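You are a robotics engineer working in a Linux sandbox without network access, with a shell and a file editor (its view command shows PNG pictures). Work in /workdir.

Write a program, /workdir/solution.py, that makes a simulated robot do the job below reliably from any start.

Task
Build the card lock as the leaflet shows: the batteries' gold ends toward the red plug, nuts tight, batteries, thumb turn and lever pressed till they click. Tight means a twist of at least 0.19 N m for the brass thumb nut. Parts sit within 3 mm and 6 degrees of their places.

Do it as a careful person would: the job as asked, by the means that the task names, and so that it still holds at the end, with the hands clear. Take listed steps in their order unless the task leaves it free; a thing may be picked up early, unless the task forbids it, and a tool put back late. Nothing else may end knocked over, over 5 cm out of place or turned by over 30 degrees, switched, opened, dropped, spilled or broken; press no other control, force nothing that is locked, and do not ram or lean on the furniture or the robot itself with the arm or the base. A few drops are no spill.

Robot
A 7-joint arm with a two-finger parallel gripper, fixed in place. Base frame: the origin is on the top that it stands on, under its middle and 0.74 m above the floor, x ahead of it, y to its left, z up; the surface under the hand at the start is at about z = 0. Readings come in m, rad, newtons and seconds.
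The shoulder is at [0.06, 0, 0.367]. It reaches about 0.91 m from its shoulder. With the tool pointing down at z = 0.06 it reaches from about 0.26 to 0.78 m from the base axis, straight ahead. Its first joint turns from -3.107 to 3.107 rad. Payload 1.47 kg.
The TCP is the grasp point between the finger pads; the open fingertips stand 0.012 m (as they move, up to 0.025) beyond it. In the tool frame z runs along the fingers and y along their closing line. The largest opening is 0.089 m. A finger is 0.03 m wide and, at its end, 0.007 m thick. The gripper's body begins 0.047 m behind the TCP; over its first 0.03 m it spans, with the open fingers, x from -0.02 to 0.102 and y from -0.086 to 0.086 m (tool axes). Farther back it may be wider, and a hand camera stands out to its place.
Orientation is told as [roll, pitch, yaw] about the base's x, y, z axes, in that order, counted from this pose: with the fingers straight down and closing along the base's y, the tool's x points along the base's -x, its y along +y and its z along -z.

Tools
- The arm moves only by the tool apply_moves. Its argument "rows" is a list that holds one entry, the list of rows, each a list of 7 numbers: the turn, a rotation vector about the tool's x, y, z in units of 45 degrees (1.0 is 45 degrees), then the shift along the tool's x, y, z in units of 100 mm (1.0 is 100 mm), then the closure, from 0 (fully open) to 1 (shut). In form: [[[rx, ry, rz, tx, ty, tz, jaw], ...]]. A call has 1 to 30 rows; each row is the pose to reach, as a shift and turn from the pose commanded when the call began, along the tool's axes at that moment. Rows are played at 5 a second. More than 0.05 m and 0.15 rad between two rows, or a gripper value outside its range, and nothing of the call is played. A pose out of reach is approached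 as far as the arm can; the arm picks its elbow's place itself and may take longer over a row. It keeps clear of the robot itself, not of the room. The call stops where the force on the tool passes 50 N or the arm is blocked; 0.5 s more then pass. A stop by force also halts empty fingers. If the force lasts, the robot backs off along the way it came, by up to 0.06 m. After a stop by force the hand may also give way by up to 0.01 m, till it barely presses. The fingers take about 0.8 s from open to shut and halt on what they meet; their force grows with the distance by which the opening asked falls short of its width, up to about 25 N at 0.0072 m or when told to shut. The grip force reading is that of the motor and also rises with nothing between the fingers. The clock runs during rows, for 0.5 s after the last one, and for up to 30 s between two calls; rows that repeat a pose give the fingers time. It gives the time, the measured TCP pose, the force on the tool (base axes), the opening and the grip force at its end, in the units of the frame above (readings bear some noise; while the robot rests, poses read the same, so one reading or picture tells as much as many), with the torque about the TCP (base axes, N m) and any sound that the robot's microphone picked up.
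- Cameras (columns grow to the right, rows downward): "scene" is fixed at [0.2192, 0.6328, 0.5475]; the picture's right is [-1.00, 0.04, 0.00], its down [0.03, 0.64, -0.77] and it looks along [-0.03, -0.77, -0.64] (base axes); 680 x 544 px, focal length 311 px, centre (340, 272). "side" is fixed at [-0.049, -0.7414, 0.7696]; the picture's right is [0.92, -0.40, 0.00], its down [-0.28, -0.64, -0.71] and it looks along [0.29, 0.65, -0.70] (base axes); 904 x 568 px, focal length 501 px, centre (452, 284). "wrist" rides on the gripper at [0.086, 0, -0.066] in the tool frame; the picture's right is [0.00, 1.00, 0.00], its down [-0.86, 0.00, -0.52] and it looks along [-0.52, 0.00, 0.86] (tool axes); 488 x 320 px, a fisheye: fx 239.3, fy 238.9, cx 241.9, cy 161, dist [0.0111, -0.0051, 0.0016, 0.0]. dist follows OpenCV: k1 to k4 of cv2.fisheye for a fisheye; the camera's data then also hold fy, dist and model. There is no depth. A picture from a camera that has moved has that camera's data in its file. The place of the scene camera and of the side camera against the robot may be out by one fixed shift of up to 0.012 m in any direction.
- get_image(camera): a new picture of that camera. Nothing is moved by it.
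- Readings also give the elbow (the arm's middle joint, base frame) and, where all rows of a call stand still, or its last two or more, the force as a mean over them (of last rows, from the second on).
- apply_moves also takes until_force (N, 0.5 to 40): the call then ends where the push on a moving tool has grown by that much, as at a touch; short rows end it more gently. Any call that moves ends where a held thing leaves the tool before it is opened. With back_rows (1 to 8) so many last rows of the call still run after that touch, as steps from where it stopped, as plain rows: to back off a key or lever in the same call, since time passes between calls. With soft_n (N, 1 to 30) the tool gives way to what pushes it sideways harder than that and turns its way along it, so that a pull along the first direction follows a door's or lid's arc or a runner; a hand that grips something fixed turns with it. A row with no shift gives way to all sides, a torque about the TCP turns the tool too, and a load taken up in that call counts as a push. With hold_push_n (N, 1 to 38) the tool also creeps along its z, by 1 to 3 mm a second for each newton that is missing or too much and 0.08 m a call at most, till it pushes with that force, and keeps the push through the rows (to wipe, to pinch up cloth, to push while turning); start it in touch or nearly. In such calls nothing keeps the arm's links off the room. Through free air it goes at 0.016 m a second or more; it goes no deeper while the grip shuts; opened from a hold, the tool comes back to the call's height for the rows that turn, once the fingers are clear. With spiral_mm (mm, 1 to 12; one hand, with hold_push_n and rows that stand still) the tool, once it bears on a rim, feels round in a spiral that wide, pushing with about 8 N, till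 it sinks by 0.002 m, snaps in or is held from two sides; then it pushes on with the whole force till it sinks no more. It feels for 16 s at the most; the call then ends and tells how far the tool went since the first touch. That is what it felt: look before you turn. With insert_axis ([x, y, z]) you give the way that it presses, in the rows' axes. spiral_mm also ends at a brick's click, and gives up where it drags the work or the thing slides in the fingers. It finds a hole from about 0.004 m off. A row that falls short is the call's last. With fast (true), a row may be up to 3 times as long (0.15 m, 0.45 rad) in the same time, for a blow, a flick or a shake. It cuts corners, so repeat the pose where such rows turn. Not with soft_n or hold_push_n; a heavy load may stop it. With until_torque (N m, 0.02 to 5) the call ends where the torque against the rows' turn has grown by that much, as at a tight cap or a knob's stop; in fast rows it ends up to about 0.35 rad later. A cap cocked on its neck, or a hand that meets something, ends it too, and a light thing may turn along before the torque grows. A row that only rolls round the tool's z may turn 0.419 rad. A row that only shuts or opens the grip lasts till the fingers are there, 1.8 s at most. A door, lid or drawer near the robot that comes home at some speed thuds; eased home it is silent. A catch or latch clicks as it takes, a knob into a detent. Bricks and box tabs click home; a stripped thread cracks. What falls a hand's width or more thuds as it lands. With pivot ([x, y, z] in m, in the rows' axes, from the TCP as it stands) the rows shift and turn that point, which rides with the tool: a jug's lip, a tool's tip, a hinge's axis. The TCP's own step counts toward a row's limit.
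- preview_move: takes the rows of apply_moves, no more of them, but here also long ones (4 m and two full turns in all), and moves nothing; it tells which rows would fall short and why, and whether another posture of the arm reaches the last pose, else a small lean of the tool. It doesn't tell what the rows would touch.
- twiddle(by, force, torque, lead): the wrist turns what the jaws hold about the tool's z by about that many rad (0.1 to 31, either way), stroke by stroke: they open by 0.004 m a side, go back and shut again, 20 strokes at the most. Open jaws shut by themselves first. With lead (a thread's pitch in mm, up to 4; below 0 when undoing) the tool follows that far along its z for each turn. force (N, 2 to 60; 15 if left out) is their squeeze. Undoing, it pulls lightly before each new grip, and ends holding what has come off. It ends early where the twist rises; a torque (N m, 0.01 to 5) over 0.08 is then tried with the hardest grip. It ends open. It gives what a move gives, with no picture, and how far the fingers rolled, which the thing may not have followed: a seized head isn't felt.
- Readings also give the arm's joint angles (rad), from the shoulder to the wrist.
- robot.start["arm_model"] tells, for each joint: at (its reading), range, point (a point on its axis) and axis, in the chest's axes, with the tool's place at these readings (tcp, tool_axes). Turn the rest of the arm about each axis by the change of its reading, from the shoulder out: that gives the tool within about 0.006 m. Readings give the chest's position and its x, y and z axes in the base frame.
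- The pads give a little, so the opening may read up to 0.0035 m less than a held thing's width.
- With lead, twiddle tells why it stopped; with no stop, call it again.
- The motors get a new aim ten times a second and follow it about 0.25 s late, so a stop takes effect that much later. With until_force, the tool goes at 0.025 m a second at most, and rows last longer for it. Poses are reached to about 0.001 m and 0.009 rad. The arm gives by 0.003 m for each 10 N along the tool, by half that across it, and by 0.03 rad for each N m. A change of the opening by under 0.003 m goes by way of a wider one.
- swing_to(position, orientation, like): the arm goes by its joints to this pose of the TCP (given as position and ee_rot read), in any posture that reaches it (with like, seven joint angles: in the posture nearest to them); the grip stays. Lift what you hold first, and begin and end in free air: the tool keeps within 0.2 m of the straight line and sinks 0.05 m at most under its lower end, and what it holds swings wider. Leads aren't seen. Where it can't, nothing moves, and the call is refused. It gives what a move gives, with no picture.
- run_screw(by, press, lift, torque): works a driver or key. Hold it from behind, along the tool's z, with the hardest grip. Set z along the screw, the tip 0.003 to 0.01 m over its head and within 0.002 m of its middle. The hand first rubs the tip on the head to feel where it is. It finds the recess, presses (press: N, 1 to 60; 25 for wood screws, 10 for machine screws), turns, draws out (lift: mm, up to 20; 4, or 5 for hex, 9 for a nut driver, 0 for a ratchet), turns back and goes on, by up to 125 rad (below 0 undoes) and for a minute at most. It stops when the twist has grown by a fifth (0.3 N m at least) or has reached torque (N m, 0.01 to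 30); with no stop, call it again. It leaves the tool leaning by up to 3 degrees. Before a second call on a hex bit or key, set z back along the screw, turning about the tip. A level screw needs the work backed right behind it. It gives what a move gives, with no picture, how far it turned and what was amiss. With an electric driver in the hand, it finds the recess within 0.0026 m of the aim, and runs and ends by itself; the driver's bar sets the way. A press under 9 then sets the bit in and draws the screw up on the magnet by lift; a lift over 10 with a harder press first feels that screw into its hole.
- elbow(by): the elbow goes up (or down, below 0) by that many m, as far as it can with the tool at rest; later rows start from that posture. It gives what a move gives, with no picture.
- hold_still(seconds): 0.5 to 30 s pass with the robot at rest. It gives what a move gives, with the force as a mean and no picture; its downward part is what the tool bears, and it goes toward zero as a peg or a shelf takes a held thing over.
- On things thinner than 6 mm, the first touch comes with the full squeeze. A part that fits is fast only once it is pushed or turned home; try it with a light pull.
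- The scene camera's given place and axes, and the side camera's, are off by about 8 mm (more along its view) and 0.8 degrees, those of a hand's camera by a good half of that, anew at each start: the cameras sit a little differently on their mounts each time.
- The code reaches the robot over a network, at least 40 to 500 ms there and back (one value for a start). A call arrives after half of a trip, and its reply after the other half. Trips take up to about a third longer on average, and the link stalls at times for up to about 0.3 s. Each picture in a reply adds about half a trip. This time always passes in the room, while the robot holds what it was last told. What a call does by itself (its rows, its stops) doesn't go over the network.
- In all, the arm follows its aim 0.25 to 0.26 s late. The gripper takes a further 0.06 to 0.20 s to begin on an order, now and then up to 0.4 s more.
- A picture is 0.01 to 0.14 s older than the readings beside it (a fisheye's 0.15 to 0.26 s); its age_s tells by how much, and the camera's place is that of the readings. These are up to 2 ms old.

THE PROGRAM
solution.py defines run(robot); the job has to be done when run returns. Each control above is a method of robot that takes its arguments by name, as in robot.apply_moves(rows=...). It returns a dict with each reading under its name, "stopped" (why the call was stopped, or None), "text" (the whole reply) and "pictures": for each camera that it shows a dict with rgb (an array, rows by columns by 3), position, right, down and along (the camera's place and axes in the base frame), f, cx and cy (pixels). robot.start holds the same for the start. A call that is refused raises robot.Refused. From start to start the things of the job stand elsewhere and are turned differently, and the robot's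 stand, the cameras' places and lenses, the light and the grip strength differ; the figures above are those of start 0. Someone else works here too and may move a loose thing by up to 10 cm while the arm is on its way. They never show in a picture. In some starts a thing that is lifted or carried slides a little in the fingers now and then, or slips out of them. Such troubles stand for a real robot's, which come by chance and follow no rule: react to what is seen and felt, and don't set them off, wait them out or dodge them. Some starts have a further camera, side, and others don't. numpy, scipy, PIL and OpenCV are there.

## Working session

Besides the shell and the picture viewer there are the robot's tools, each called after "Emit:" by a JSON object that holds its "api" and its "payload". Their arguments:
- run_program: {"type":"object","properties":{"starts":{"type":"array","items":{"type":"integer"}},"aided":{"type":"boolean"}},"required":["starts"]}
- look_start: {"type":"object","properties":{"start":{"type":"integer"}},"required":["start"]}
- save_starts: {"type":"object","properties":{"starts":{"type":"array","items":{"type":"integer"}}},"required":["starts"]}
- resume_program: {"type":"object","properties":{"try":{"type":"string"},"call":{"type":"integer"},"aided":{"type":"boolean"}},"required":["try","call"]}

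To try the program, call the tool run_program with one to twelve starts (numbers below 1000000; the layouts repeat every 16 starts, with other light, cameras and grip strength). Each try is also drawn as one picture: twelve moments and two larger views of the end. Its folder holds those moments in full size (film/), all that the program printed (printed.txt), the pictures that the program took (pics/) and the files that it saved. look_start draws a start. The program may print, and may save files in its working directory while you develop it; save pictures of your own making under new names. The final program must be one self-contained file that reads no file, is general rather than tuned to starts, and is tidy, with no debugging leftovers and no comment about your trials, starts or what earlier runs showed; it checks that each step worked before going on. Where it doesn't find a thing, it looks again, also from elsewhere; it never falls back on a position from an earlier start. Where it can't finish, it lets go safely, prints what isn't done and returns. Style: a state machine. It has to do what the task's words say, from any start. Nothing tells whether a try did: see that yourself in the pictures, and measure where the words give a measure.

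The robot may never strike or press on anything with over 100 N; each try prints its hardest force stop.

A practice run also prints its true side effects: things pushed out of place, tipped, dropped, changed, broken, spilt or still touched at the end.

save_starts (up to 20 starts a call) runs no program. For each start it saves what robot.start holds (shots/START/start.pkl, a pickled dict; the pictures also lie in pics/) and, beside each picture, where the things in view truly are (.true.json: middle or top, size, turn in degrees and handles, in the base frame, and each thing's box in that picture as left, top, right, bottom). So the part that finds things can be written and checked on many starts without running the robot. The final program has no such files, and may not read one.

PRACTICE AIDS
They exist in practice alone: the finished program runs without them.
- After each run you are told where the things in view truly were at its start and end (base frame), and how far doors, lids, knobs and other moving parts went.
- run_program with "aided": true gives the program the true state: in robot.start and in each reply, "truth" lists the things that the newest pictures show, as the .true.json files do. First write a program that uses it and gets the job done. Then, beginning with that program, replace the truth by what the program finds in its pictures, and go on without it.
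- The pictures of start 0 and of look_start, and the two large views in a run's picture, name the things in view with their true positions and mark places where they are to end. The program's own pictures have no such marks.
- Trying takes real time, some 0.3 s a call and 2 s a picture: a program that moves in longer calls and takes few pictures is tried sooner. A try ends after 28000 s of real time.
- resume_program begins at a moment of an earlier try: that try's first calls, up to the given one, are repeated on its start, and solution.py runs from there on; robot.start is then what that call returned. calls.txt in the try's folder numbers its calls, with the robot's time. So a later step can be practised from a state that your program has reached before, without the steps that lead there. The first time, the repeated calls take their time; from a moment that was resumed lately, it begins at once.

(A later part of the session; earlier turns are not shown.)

```bash
cd /workdir && ls dev && wc -l dev/p*.py solution.py
```

```text
base16.pkl
build.sh
cal.pkl
cal2.pkl
dbg.py
dims.py
ds.py
e1.py
e2.py
e3.py
e4.py
e5.py
e6.py
e7.py
e8.py
ev18.sh
final.py
fit0.py
k0.py
k1.py
k2.py
k3.py
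k4.py
k5.py
layouts.pkl
ld.py
lib0.py
logw.py
mkcal.py
p0_head.py
p1_parts.py
p1_shapes.py
p2_find.py
p2_fit.py
p2_scene.py
p2_view.py
p3_kin.py
p3_plan.py
p4_arm.py
p5_job.py
resume.txt
rp.py
sn.py
t1.py
t10.py
t11.py
t12.py
t13.py
t14.py
t15.py
t16.py
t17.py
t18.py
t19.py
t2.py
t20.py
t21.py
t22.py
t23.py
t3.py
t30.py
t31.py
t32.py
t33.py
t34.py
t35.py
t36.py
t37.py
t38.py
t39.py
t4.py
t40.py
t41.py
t42.py
t5.py
t6.py
t7.py
t8.py
t9.py
tones.pkl
tw.py
vw.py
    76 dev/p0_head.py
   130 dev/p1_parts.py
   113 dev/p1_shapes.py
   125 dev/p2_find.py
    65 dev/p2_fit.py
   186 dev/p2_scene.py
    89 dev/p2_view.py
   207 dev/p3_kin.py
   103 dev/p3_plan.py
   100 dev/p4_arm.py
   399 dev/p5_job.py
  1675 solution.py
  3268 total
```

```bash
cd /workdir && cat dev/p5_job.py
```

```text
# ---------------------------------------------------------------- the job

HOVER = 0.014
NUT_TORQUE = 0.28
MOST_SETBACKS = 25
LOW_THINGS = box(0, 0, 4000, 4000, -100, 25)  # what may lie on the table unseen


class Job:
    """The state machine. Each state is a method that returns the next one; a Setback leads to `recover`."""

    def __init__(self, robot):
        self.arm, self.camera, self.scene = Arm(robot), Camera(robot.start), Scene()
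        self.rng, self.todo, self.views, self.shunned = np.random.default_rng(0), list(STEPS), [], []
        self.source = self.part = self.grasp = self.held = self.target = self.entry = self.after_take = None
        self.unseen = self.focus = None
        self.setbacks = self.sweeps = self.tries = 0
        self.has_overview = False

    def run(self):
        state = self.find_lock
        while state:
            try:
                state = state()
            except (Setback, self.arm.robot.Refused) as setback:
                print("Setback:", setback)
                self.setbacks += 1
                self.shunned += [self.entry] * (isinstance(setback, OutOfReach) and self.entry is not None)
                state = None if state == self.finish else self.recover if self.setbacks < MOST_SETBACKS else self.finish
        print("Not done: " + ", ".join(step.kind.name for step in self.todo) if self.todo else "The lock is built.")

    @property
    def step(self):
        return self.todo[0]

    # ------------------------------------------------------------ getting about and looking

    def space(self):
        balls = hand_balls(self.arm.width)
        if self.held is not None:
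            balls = np.vstack([balls, part_balls(self.part.kind, inverse(self.held))])
        return Space(balls, self.scene.obstacles() + [LOW_THINGS], self.shunned)

    def travel(self, goal):
        """Goes to the posture, in pieces short enough to leave the robot no choice of way; tells whether it got there."""
        self.entry = goal
        for _ in range(4):
            way = self.space().route(self.arm.q, goal)
            if way is None:
                break
            pieces = [q for a, b in zip([self.arm.q] + way, way)
                      for q in np.linspace(a, b, int(abs(b - a)[:6].max() / 1.2) + 2)[1:]]
            refused = next((q for q in pieces if not self.arm.swing(q)), None)
            if refused is None:
                return True
            self.shunned.append(refused)
        self.shunned.append(goal)
        return False

    def view(self):
        return View(self.camera, self.arm.picture(), self.arm.at, self.arm.width)

    def look_at(self, point, distance, yaws=None, leans=(0.3, 0.1, 0.5, -0.1, -0.4, 0.8)):
        """A view with the point near its middle, or None if there is no such place for the hand."""
        space, best = self.space(), (np.inf, None)
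        screens = [solid for solid in self.scene.covers() if solid.distance(point) > 0.015]
        ahead = carry(self.camera.mount, np.array([0, -0.13, 0.99]) * distance)
        yaws = azimuth_of(point) + PI + np.arange(-3, 5) * PI / 4 if yaws is None else yaws
        for (rank, lean), yaw in itertools.product(enumerate(leans), yaws):
            T = flat(0, 0, 0, yaw) @ pose(turn=(0, lean, 0)) @ FINGERS_DOWN
            T = shifted(T, point - T[:3, :3] @ ahead)
            if (0.2 * rank < best[0] and clearance(balls_at(T, space.balls), space.solids) > 0.02
                    and not hidden(point[None], (T @ self.camera.mount)[:3, 3], screens, -0.008)[0]):
                q, cost = space.posture(T, self.arm.q, 0.1, 0.025)
                best = (cost + 0.2 * rank, q) if cost + 0.2 * rank < best[0] else best
        return self.view() if best[1] is not None and self.travel(best[1]) else None

    def observe(self, view):
        self.scene.observe(view)
        spots = self.unseen
        self.unseen = spots[~(view.shows(view.project(spots)) & ~hidden(spots, view.eye, self.scene.covers(), 0.003)
                              & (norm(spots - view.eye) < min(0.48, 1.45 * view.eye[2])))]

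    def suspect(self, point, radius):
        """Something has changed round this point, so it has to be looked at again."""
        spots = spots_in_reach()
        self.focus = point * [1, 1, 0]
        self.unseen = np.unique(np.vstack([self.unseen, spots[norm(spots - self.focus) < radius]]), axis=0)

    # ------------------------------------------------------------ states: getting to know the room

    def find_lock(self):
        arm, scene = self.arm, self.scene
        arm.open_to(WIDEST)
        arm.rise(max(0, 0.32 - arm.aim[2, 3]), step=0.04, rest=0)
        self.views = []
        for azimuth, radius in ((-0.6, 0.3), (0.6, 0.3), (0, 0.3), (-1.3, 0.35), (1.3, 0.35), (-0.5, 0.45), (0.5, 0.45)):
            point = carry(flat(*SHOULDER[:2], 0, azimuth), (radius, 0, 0)) + self.rng.normal(0, 0.02 * bool(self.setbacks), 3)
            view = self.look_at(point, 0.42, [azimuth + PI], [0.2])
            self.views += [view] * (view is not None)
            if len(self.views) > 1:
                self.camera.table_tone = table_tone(self.views)
                for view in self.views:
                    scene.map_table(view)
                    scene.find_base(view)
                if scene.base:
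                    scene.find_leaflet(self.views)
                    return self.calibrate
        raise Setback("the lock base wasn't found")

    def calibrate(self):
        """Looks at the base from several sides, and fits its pose and the camera's place on the hand together."""
        scene, near, given = self.scene, [], self.camera.mount
        for x, yaw in ((0.1, 0), (0.1, PI / 2), (0.1, PI), (-0.1, PI), (-0.1, PI / 2), (-0.1, 0)):
            yaws = yaw_of(scene.facing) + yaw + np.array([0, 0.4, -0.4])
            view = self.look_at(carry(scene.facing, (x, 0, 0.047)), 0.19, yaws, [0, 0.2, -0.2])
            near += [view] * (view is not None)
        self.views += near
        fit = fit_base_and_mount(scene.base.T, near, self.views)
        if fit.match < 0.6:
            scene.base, self.camera.mount = None, given
            raise Setback("the lock base doesn't match its pictures")
        scene.base.T, scene.table = fit.T, scene.table[:0]
        scene.find_leaflet(self.views)
        self.unseen, self.focus = spots_in_reach(), fit.T[:3, 3]
        for view in self.views:
            scene.map_table(view)
        for view in self.views:
            self.observe(view)
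        return self.survey

    def survey(self):
        """Looks closely at what is in doubt, and where it hasn't looked yet, until the parts needed are known."""
        scene = self.scene
        needed = [source_kind(step) for step in self.todo[:1 if self.has_overview else None]]
        missing = [kind for kind in needed if sum(thing.is_sure for thing in scene.of_kind(kind)) < needed.count(kind)]
        if not missing:
            self.has_overview, self.sweeps = True, 0
            return self.choose
        doubtful = [thing for kind in missing for thing in scene.of_kind(kind) if not thing.is_sure and thing.visits < 2]
        spots = self.unseen[[scene.on_table(spot) for spot in self.unseen]] if len(self.unseen) else self.unseen
        if doubtful:
            doubtful[0].visits += 1
            point, distance = doubtful[0].T[:3, 3] + 0.01 * UP, 0.27 - 0.04 * doubtful[0].visits
        elif len(spots):
            weights = np.exp(-norm(spots - self.focus) / 0.2)
            point, distance = spots[((norm(spots[:, None] - spots) < 0.15) @ weights).argmax()], 0.32
            self.unseen = self.unseen[norm(self.unseen - point) > 0.05]
        else:
            return self.start_afresh
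        self.arm.open_to(WIDEST)
        view = self.look_at(point, distance)
        if view:
            self.observe(view)
        return self.survey

    def start_afresh(self):
        """The whole table has been looked over in vain: forgets what may be mistaken, and looks once more."""
        self.sweeps += self.has_overview
        if self.sweeps > 2:
            print(f"No {self.step.kind.name} was found.")
            return self.finish
        if self.has_overview:
            self.scene.things = [thing for thing in self.scene.things if thing.kind.radius > 0.05 and thing.is_sure]
            self.suspect(self.focus, 2.0)
        self.has_overview = True
        return self.survey

    # ------------------------------------------------------------ states: fetching a part

    def part_at(self, thing):
        if thing.kind is BLOCK:
            return Thing(SPINDLE, thing.T @ flat(0, 0, 0.004))
        lifted = any(solid.distance(thing.T[:3, 3]) < 0 for tray in self.scene.of_kind(TRAY) for solid in tray.hull()[:1])
        return Thing(thing.kind, flat(*thing.T[:2, 3], 0.004 * lifted, yaw_of(thing.T)))

    def seat_for(self, hold, width):
        """The cheapest of the step's seats for a part held like this: its cost, its pose and the posture above it."""
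        step, solids, best = self.step, self.scene.obstacles(), (np.inf, None, None)
        for seat in seats_of(step, self.scene.base.T):
            T = seat @ hold
            lowest = shifted(T, UP * (0.011 if step.kind is BATTERY else step.rest))
            q, cost = way_in(lowest, shifted(T, UP * (step.rise + HOVER)), width + 0.006, solids, self.shunned,
                             None if self.held is None else self.arm.q)
            best = (cost, seat, q) if cost < best[0] else best
        return best

    def way_to(self, thing, grasp, near=None):
        T = self.part_at(thing).T @ grasp.hold
        solids = self.scene.obstacles(thing) + placed(BLOCK.hull[:1], thing.T) * (thing.kind is BLOCK)
        return way_in(T, backed_off(T), grasp.opening, solids, self.shunned, near)

    def exact_plans(self, thing):
        """The grasps with which the thing can be both taken and fitted."""
        for grasp in exact_grasps(self.step.kind):
            if self.way_to(thing, grasp)[0] is not None:
                seat_cost, seat, above = self.seat_for(grasp.hold, grasp.width)
                if seat is not None:
                    entry, cost = self.way_to(thing, grasp, above)
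                    yield Plan(grasp.cost + cost + seat_cost - thing.trust, thing, grasp, entry)

    def rough_plans(self, thing):
        """The grasps with which the thing can at least be taken."""
        for grasp in rough_grasps(self.step.kind, self.rng):
            entry, cost = self.way_to(thing, grasp)
            if entry is not None:
                yield Plan(grasp.cost + cost, thing, grasp, entry)

    def choose(self):
        """Picks the part and the grasp for the next step, and goes there."""
        things = [thing for thing in self.scene.of_kind(source_kind(self.step)) if thing.is_sure]
        for plans_for, self.after_take in ((self.exact_plans, self.bring), (self.rough_plans, self.set_down)):
            plans = [plan for thing in things for plan in itertools.islice(plans_for(thing), 24) if plan.entry is not None]
            if plans:
                _, self.source, self.grasp, entry = min(plans, key=lambda plan: plan.cost)
                self.arm.open_to(self.grasp.opening)
                if not self.travel(entry):
                    raise Setback(f"no way to the {self.step.kind.name}")
                return self.approach
        for thing in things:
            thing.grade = thing.visits = 0
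        raise Setback(f"no grasp for the {self.step.kind.name}")

    def approach(self):
        """Measures the part from close by, twice on the way down, and follows it if it has moved a little."""
        arm, scene, thing = self.arm, self.scene, self.source
        for distance in (0.025, 0.0):
            planned, grade = self.part_at(thing).T, thing.grade
            thing.grade = 0
            self.observe(self.view())
            thing.grade = thing.grade or grade
            if thing not in scene.things or norm((thing.T - planned)[:2, 3]) > 0.005:
                arm.must_move(backed_off(planned @ self.grasp.hold), rest=0)
                self.suspect(planned[:3, 3], 0.13)
                return self.survey
            thing.T = nearest_twin(thing.kind, thing.T, planned)
            self.part = self.part_at(thing)
            T = self.part.T @ self.grasp.hold
            if distance:
                arm.must_move(backed_off(T, distance + 0.02), rest=0)
                arm.must_move(backed_off(T, distance), step=0.01, until_force=6.0)
        arm.must_move(arm.corrected(backed_off(T, 0.004)), step=0.004, until_force=6.0)
        arm.move(arm.corrected(T), step=0.002, until_force=4.0)
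        return self.take

    def take(self):
        arm, part, grasp = self.arm, self.part, self.grasp
        held = inverse(arm.at) @ part.T
        arm.open_to(0)
        if not -0.0045 < arm.width - grasp.width < 0.003:
            raise Setback(f"the fingers closed to {arm.width / MM:.0f} mm on the {part.kind.name}")
        self.held, self.tries = centred(part.kind, held, grasp), 0
        if self.source.kind is not BLOCK:
            self.scene.things.remove(self.source)
        self.focus = part.T[:3, 3]
        arm.must_move(shifted(backed_off(arm.aim, 0.016), UP * 0.004), step=0.005, rest=0)
        arm.must_move(backed_off(arm.aim, BACK_OFF - 0.02))
        return self.after_take

    def free_places(self):
        """Poses for the held part on open table in easy reach, the nearest first."""
        kind, scene, spots = self.part.kind, self.scene, spots_in_reach()
        reach = norm((spots - SHOULDER)[:, :2])
        spots = spots[(reach > 0.27) & (reach < 0.6) & (norm(spots[:, None] - self.unseen).min(1, initial=1) > 0.03)]
        outline, solids = part_balls(kind, np.eye(4)), scene.obstacles() + STAND
        for spot in spots[np.argsort(norm(spots - self.arm.at[:3, 3]))]:
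            for turn in np.array([0, 1, -1, 2, -2, 3, -3, 4]) * PI / 4:
                T = flat(*spot[:2], 0, yaw_of(self.arm.at @ self.held) + turn)
                if scene.on_table(spot, kind.radius + 0.04) and clearance(balls_at(T, outline), solids) > 0.03:
                    yield T

    def set_down(self):
        """Puts the part on a free place, where it can be taken properly."""
        arm, kind = self.arm, self.part.kind
        for place in itertools.islice(self.free_places(), 200):
            T = place @ self.grasp.hold
            entry, cost = way_in(T, backed_off(T), self.grasp.opening, self.scene.obstacles(), self.shunned)
            if cost < 1.0 and self.travel(entry):
                arm.must_move(backed_off(T, 0.025), rest=0)
                arm.push(shifted(T, -UP * 0.002), 4.0, 0.003)
                arm.open_to(self.grasp.opening)
                self.held = None
                self.scene.things.append(Thing(kind, place, 0.0))
                arm.must_move(backed_off(arm.aim))
                self.suspect(place[:3, 3], 0.08)
                return self.survey
        raise Setback(f"no place to put the {kind.name} down")

    # ------------------------------------------------------------ states: fitting a part

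    def bring(self):
        _, self.target, above = self.seat_for(inverse(self.held), self.grasp.width)
        if above is None:
            raise Setback(f"the {self.step.kind.name} can't be fitted as it is held")
        return self.align if self.travel(above) else self.bring

    def align(self):
        """Measures how the part lies in the fingers; small differences are left to the sense of touch."""
        kind, view = self.part.kind, self.view()
        if self.arm.width < self.grasp.width - 0.005:
            raise Setback(f"the {kind.name} is no longer in the fingers")
        fit = refine(placed(kind.looks, self.held), view.tool, [view], (0.002, 0.0005, 0.003, 0, 0.04, 0.1 * (kind is CAM)),
                     (8, 6, 4, 3, 2, 1.5))
        change = np.r_[(inverse(view.tool) @ fit.T)[:3, 3], turn_of(inverse(view.tool) @ fit.T)]
        change *= (abs(change) > np.maximum(3 * fit.spread, (0.0012, 1, 0.001, 1, 0.05, 0.01))) * (fit.match > 0.5)
        self.held = pose(change[:3], change[3:]) @ self.held
        return self.insert

    def height_left(self):
        return (self.arm.at @ self.held)[2, 3] - self.target[2, 3] - self.step.rest

    def insert(self):
        """Lowers the part onto its seat, and feels for the hole if it stands on the rim."""
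        arm, step = self.arm, self.step
        T = self.target @ inverse(self.held)
        arm.has_clicked = False
        if all(arm.move(arm.corrected(shifted(T, UP * (step.rise + above))), 0.003, until_force=5.0) for above in (0.006, 0.002)):
            arm.push(arm.corrected(shifted(T, UP * (step.rest - 0.003))), 5.0)
        if self.height_left() > 0.002:
            arm.feel(0.003 + 0.0015 * self.tries)
        if self.height_left() < 0.0045:
            return self.tighten if step.fastening == "thread" else self.release
        self.tries += 1
        arm.must_move(shifted(T, UP * (step.rise + HOVER)), step=0.005)
        if self.tries > 2:
            raise Setback(f"the {step.kind.name} doesn't go on")
        return self.align

    def tighten(self):
        for _ in range(6):
            if self.arm.screw(NUT_TORQUE):
                return self.release
        raise Setback("the nut doesn't get tight")

    def release(self):
        arm, step = self.arm, self.step
        if step.fastening == "click" and step.kind is not BATTERY:
            arm.push(shifted(arm.aim, -UP * 0.012), 18.0, 0.001)
        arm.open_to(max(arm.width, self.grasp.width + 0.008))
        self.held = None
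        arm.rise(0.01, step=0.005, rest=0)
        arm.rise(0.04)
        return self.press if step.fastening == "click" and not arm.has_clicked else self.verify

    def press(self):
        """Presses the part home with the shut fingertips."""
        arm, kind = self.arm, self.step.kind
        T = self.target @ flat(0, 0, kind.height + fingertip(0), yaw_of(self.grasp.hold @ FINGERS_DOWN)) @ FINGERS_DOWN
        arm.open_to(0)
        arm.must_move(shifted(T, UP * 0.025))
        arm.push(arm.corrected(shifted(T, -UP * 0.012)), 3.0)
        arm.push(shifted(arm.aim, -UP * 0.018), 30.0, 0.001)
        arm.must_move(shifted(T, UP * 0.045))
        arm.open_to(0.05)
        return self.verify

    def verify(self):
        """Looks at the part on its seat."""
        step, view = self.step, self.view()
        others = placed(BASE.looks[4:], self.scene.base.T) * (step.kind not in (NUT, THUMB_TURN, LEVER))
        seen = search(step.kind, view, self.target, 0.004, [], 0.1)
        fit = refine(step.kind.looks, self.target, [view], (0.001, 0.001, 0, 0, 0, 0.03), (4, 3, 2, 1.5), others)
        print(step.kind.name, f"{seen.score:.2f} {fit.match:.2f} {norm((fit.T - self.target)[:2, 3]) / MM:.1f}", self.arm.has_clicked)
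        if seen.score < 0.3 or fit.match < 0.3:
            raise Setback(f"the {step.kind.name} isn't on its seat")
        self.scene.fitted.append(Thing(step.kind, self.target))
        self.todo.pop(0)
        return self.survey if self.todo else self.finish

    # ------------------------------------------------------------ states: setbacks and the end

    def recover(self):
        """Gets clear. A part that is still held is put down; one that was lost is looked for."""
        arm = self.arm
        if self.unseen is None:
            return self.find_lock
        if self.held is not None and arm.width > self.grasp.width - 0.005:
            return self.set_down
        place = arm.at[:3, 3] if self.held is None else (arm.at[:3, 3] + self.focus) / 2
        self.suspect(place, 0.15 + norm(place - arm.at[:3, 3]))
        self.held = None
        if self.source in self.scene.things:
            self.source.grade = self.source.visits = 0
        arm.open_to(max(arm.width + 0.006, self.grasp.opening if self.grasp else 0))
        if arm.at[2, 3] < 0.13:
            arm.move(backed_off(arm.aim, 0.05), step=0.008)
        return self.survey

    def finish(self):
        """Lets go of what is held, on the table, and lifts the hand clear."""
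        if self.held is not None:
            self.set_down()
        self.arm.move(backed_off(self.arm.aim, 0.03))


def run(robot):
    Job(robot).run()
```

```bash
cd /workdir && cat dev/p4_arm.py dev/p3_plan.py
```

```text
# ---------------------------------------------------------------- driving the arm

class Setback(Exception):
    """A move or a check didn't work out."""


class OutOfReach(Setback):
    """The arm couldn't follow a straight move from its present posture."""


class Arm:
    """The robot's controls in terms of poses. `aim` is the pose commanded, `at` the pose measured."""

    def __init__(self, robot):
        self.robot, self.jaw, self.has_clicked = robot, 0.0, False
        self.note(robot.start)
        self.aim = self.at.copy()

    def note(self, reply):
        self.at, self.q = tool_pose(reply), np.array(reply["joint angles"])
        self.width, self.force = reply["grip_width"], np.array(reply["ft_force"])
        self.stopped = reply["stopped"] or ""
        self.fell_short = any("out of reach" in name for name in reply)
        for sound in re.findall("snap|click|pop", str(reply.get("heard"))):
            self.has_clicked = sound != "pop"

    def call(self, control, **arguments):
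        self.note(getattr(self.robot, control)(**arguments))
        if self.stopped or self.fell_short:
            self.aim = self.at.copy()
        if "left the tool" in self.stopped:
            raise Setback("the part slipped out of the fingers")
        if self.fell_short:
            raise OutOfReach("a pose was out of reach")

    def move(self, T, step=0.015, rest=1, **options):
        """Goes straight to the pose; tells whether it got there without a stop."""
        way = inverse(self.aim) @ T
        turn, shift = turn_of(way), way[:3, 3]
        count = max(1, int(np.ceil(max(norm(shift) / step, norm(turn) / 0.1))))
        done = min(count, 30 - rest)
        rows = [[*(turn * k / count / (PI / 4)).tolist(), *(shift * k / count / 0.1).tolist(), self.jaw]
                for k in range(1, done + 1)]
        self.call("apply_moves", rows=[rows + rows[-1:] * rest], **options)
        if self.stopped:
            return False
        self.aim = self.aim @ pose(shift * done / count, turn * done / count)
        return done == count or self.move(T, step, rest, **options)

    def must_move(self, T, **options):
        if not self.move(T, **options):
            raise Setback(f"the hand was stopped: {self.stopped}")

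    def rise(self, height, **options):
        self.must_move(shifted(self.aim, UP * height), **options)

    def push(self, T, force, step=0.0015):
        """Goes toward the pose until the push has grown to this force, and then stops leaning."""
        if self.move(T, step, until_force=force) and norm((self.aim - self.at)[:3, 3]) > 0.002:
            self.move(self.at)

    def feel(self, radius):
        """Bears down lightly and feels round for the hole."""
        self.move(self.aim, rest=5, hold_push_n=9.0, spiral_mm=radius / MM, insert_axis=(-self.aim[2, :3]).tolist())
        self.aim = self.at.copy()

    def corrected(self, T, gain=0.8):
        """The pose to command for T, given how far the hand now lies off its aim."""
        off = inverse(self.at) @ self.aim
        return T @ pose(gain * off[:3, 3].clip(-0.003, 0.003), gain * turn_of(off).clip(-0.02, 0.02))

    def swing(self, q):
        """Goes to a posture close by; tells whether the robot agreed to."""
        T = links(q[None])[3][0]
        try:
            self.call("swing_to", position=T[:3, 3].tolist(), orientation=angles_of(T).tolist(), like=q.tolist())
        except self.robot.Refused:
            return False
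        if self.stopped:
            raise Setback(f"the arm was stopped: {self.stopped}")
        self.aim = T
        return True

    def open_to(self, width):
        jaw = float(np.clip(1 - width / WIDEST, 0, 1))
        if jaw != self.jaw:
            self.jaw = jaw
            self.move(self.aim)

    def screw(self, torque):
        """Turns what is between the fingers for a while; tells whether the twist has reached the torque."""
        self.call("twiddle", by=31.0, force=15.0, torque=torque, lead=1.0)
        self.aim, self.jaw = self.at.copy(), 1 - self.width / WIDEST
        return "torque asked for" in self.stopped

    def picture(self):
        self.call("hold_still", seconds=0.5)
        return self.robot.get_image(camera="wrist")["pictures"]["wrist"]["rgb"]


# ---------------------------------------------------------------- choosing a grasp

BACK_OFF = 0.06
TABLE_TOP = box(0, 0, 4000, 4000, -100, 0)
Grasp = namedtuple("Grasp", "hold width opening cost")  # hold is the tool's pose in the part's frame
Plan = namedtuple("Plan", "cost thing grasp entry")  # entry is the posture from which the hand goes in


def grasp_from(grip, flip, lean=0.0, shift=0.0, skew=0.0):
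    """The grip, leaning about the closing line with the fingers' lowest corner a little past the part's middle."""
    corner = np.sign(lean) * 0.016
    lowest = np.sign(lean) * max(0.002, 0.016 - 0.02 * abs(lean)) + shift
    hold = (flat(grip.x * MM, grip.y * MM, grip.tips * MM, grip.yaw + flip + skew) @ pose((lowest, 0, 0), (0, lean, 0))
            @ flat(-corner, 0, fingertip(grip.width * MM)) @ FINGERS_DOWN)
    opening = grip.width / np.cos(skew) + (32 + 2 * abs(shift) / MM) * np.tan(abs(skew)) + 2 * grip.gap
    cost = grip.cost + 2 * abs(lean) + 2 * abs(skew) + 80 * abs(shift)
    return Grasp(hold, grip.width * MM, min(WIDEST, opening * MM), cost)


def exact_grasps(kind):
    """The upright grasps, with which a part can be fitted."""
    found = [grasp_from(grip, flip) for grip in kind.grips if grip.exact for flip in (0, PI)]
    return sorted(found, key=lambda grasp: grasp.cost)


def rough_grasps(kind, rng):
    """Many grasps that are good enough to bring a part to a better place."""
    found = [grasp_from(grip, flip, lean) for grip in kind.grips for flip in (0, PI)
             for lean in np.linspace(-0.8, 0.8, 9)]
    for _ in range(2500):
        grip = kind.grips[rng.integers(len(kind.grips))]
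        lean, shift, skew = rng.uniform(-1, 1, 3) * (1.1, 0.012 if grip.skew else 0.003, grip.skew)
        found.append(grasp_from(grip, PI * rng.integers(2), lean, shift, skew))
    return sorted(found, key=lambda grasp: grasp.cost)


def part_balls(kind, hold):
    """A held part as balls, in the tool's frame."""
    rows = []
    for solid in placed(kind.hull, inverse(hold)):
        size = max(solid.half.min(), 0.004)
        ticks = [np.linspace(-1, 1, int(np.ceil(half / size - 1.01)) + 1) * max(half - size, 0) for half in solid.half]
        rows += [(*centre, size * 1.15) for centre in carry(solid.T, list(itertools.product(*ticks)))]
    return np.array(rows)


def backed_off(T, distance=BACK_OFF):
    return T @ flat(0, 0, -distance)


def way_in(T, entry, width, solids, shunned, near=None):
    """The posture at `entry` from which a straight move reaches T, and its cost; None if that way isn't clear."""
    balls = hand_balls(width)
    stack = np.array([shifted(T, (entry[:3, 3] - T[:3, 3]) * share) for share in (0, 0.15, 0.4, 0.7, 1)])
    own = clearance(balls_at(stack, balls), STAND).min()
    if own < 0.004:
        return None, np.inf
    fingers = clearance(balls_at(stack, balls[:-len(BODY_BALLS)]), solids).min()
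    body = clearance(balls_at(stack, BODY_BALLS), solids + [TABLE_TOP]).min()
    if fingers < 0.0005 or body < 0.006:
        return None, np.inf
    space = Space(balls, solids + [TABLE_TOP], shunned)
    q, cost = space.posture(T, near, 0.15)
    if q is None:
        return None, np.inf
    first, _ = space.posture(entry, q, margin=0.008)
    if first is None or abs(first - q)[[1, 3, 4, 5]].max() > 0.8:
        return None, np.inf
    return first, cost + 200 * max(0, 0.004 - fingers) + 30 * max(0, 0.02 - body) + 100 * max(0, 0.015 - own)


def source_kind(step):
    return BLOCK if step.kind is SPINDLE else step.kind


def seats_of(step, lock):
    return [lock @ step.seat @ flat(0, 0, 0, 2 * PI * k / step.kind.repeats) for k in range(step.kind.repeats)]


def nearest_twin(kind, T, near):
    """Of the poses that look just like T, the one closest to `near`."""
    period = 2 * PI / kind.repeats
    return T @ flat(0, 0, 0, wrap(yaw_of(T) - yaw_of(near), period) - (yaw_of(T) - yaw_of(near)))


def centred(kind, held, grasp):
    """A part's pose in the hand once the pads have pushed it to their middle and, if it has flats, squared it."""
    meant = inverse(grasp.hold)
    out = held.copy() if kind is CAM else pose(held[:3, 3], turn_of(meant))
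    out[1, 3] = meant[1, 3]
    return out


def azimuth_of(point):
    return np.arctan2(point[1] - SHOULDER[1], point[0] - SHOULDER[0])


def spots_in_reach():
    """A grid of the places on the table where a part could be fetched."""
    spots = level_grid(SHOULDER, 0.005, 0.025, 32).reshape(-1, 3)
    return spots[(norm(spots - SHOULDER) < 0.88) & (spots[:, 0] > -0.2) & (STAND[1].distance(spots) > 0.005)]
```

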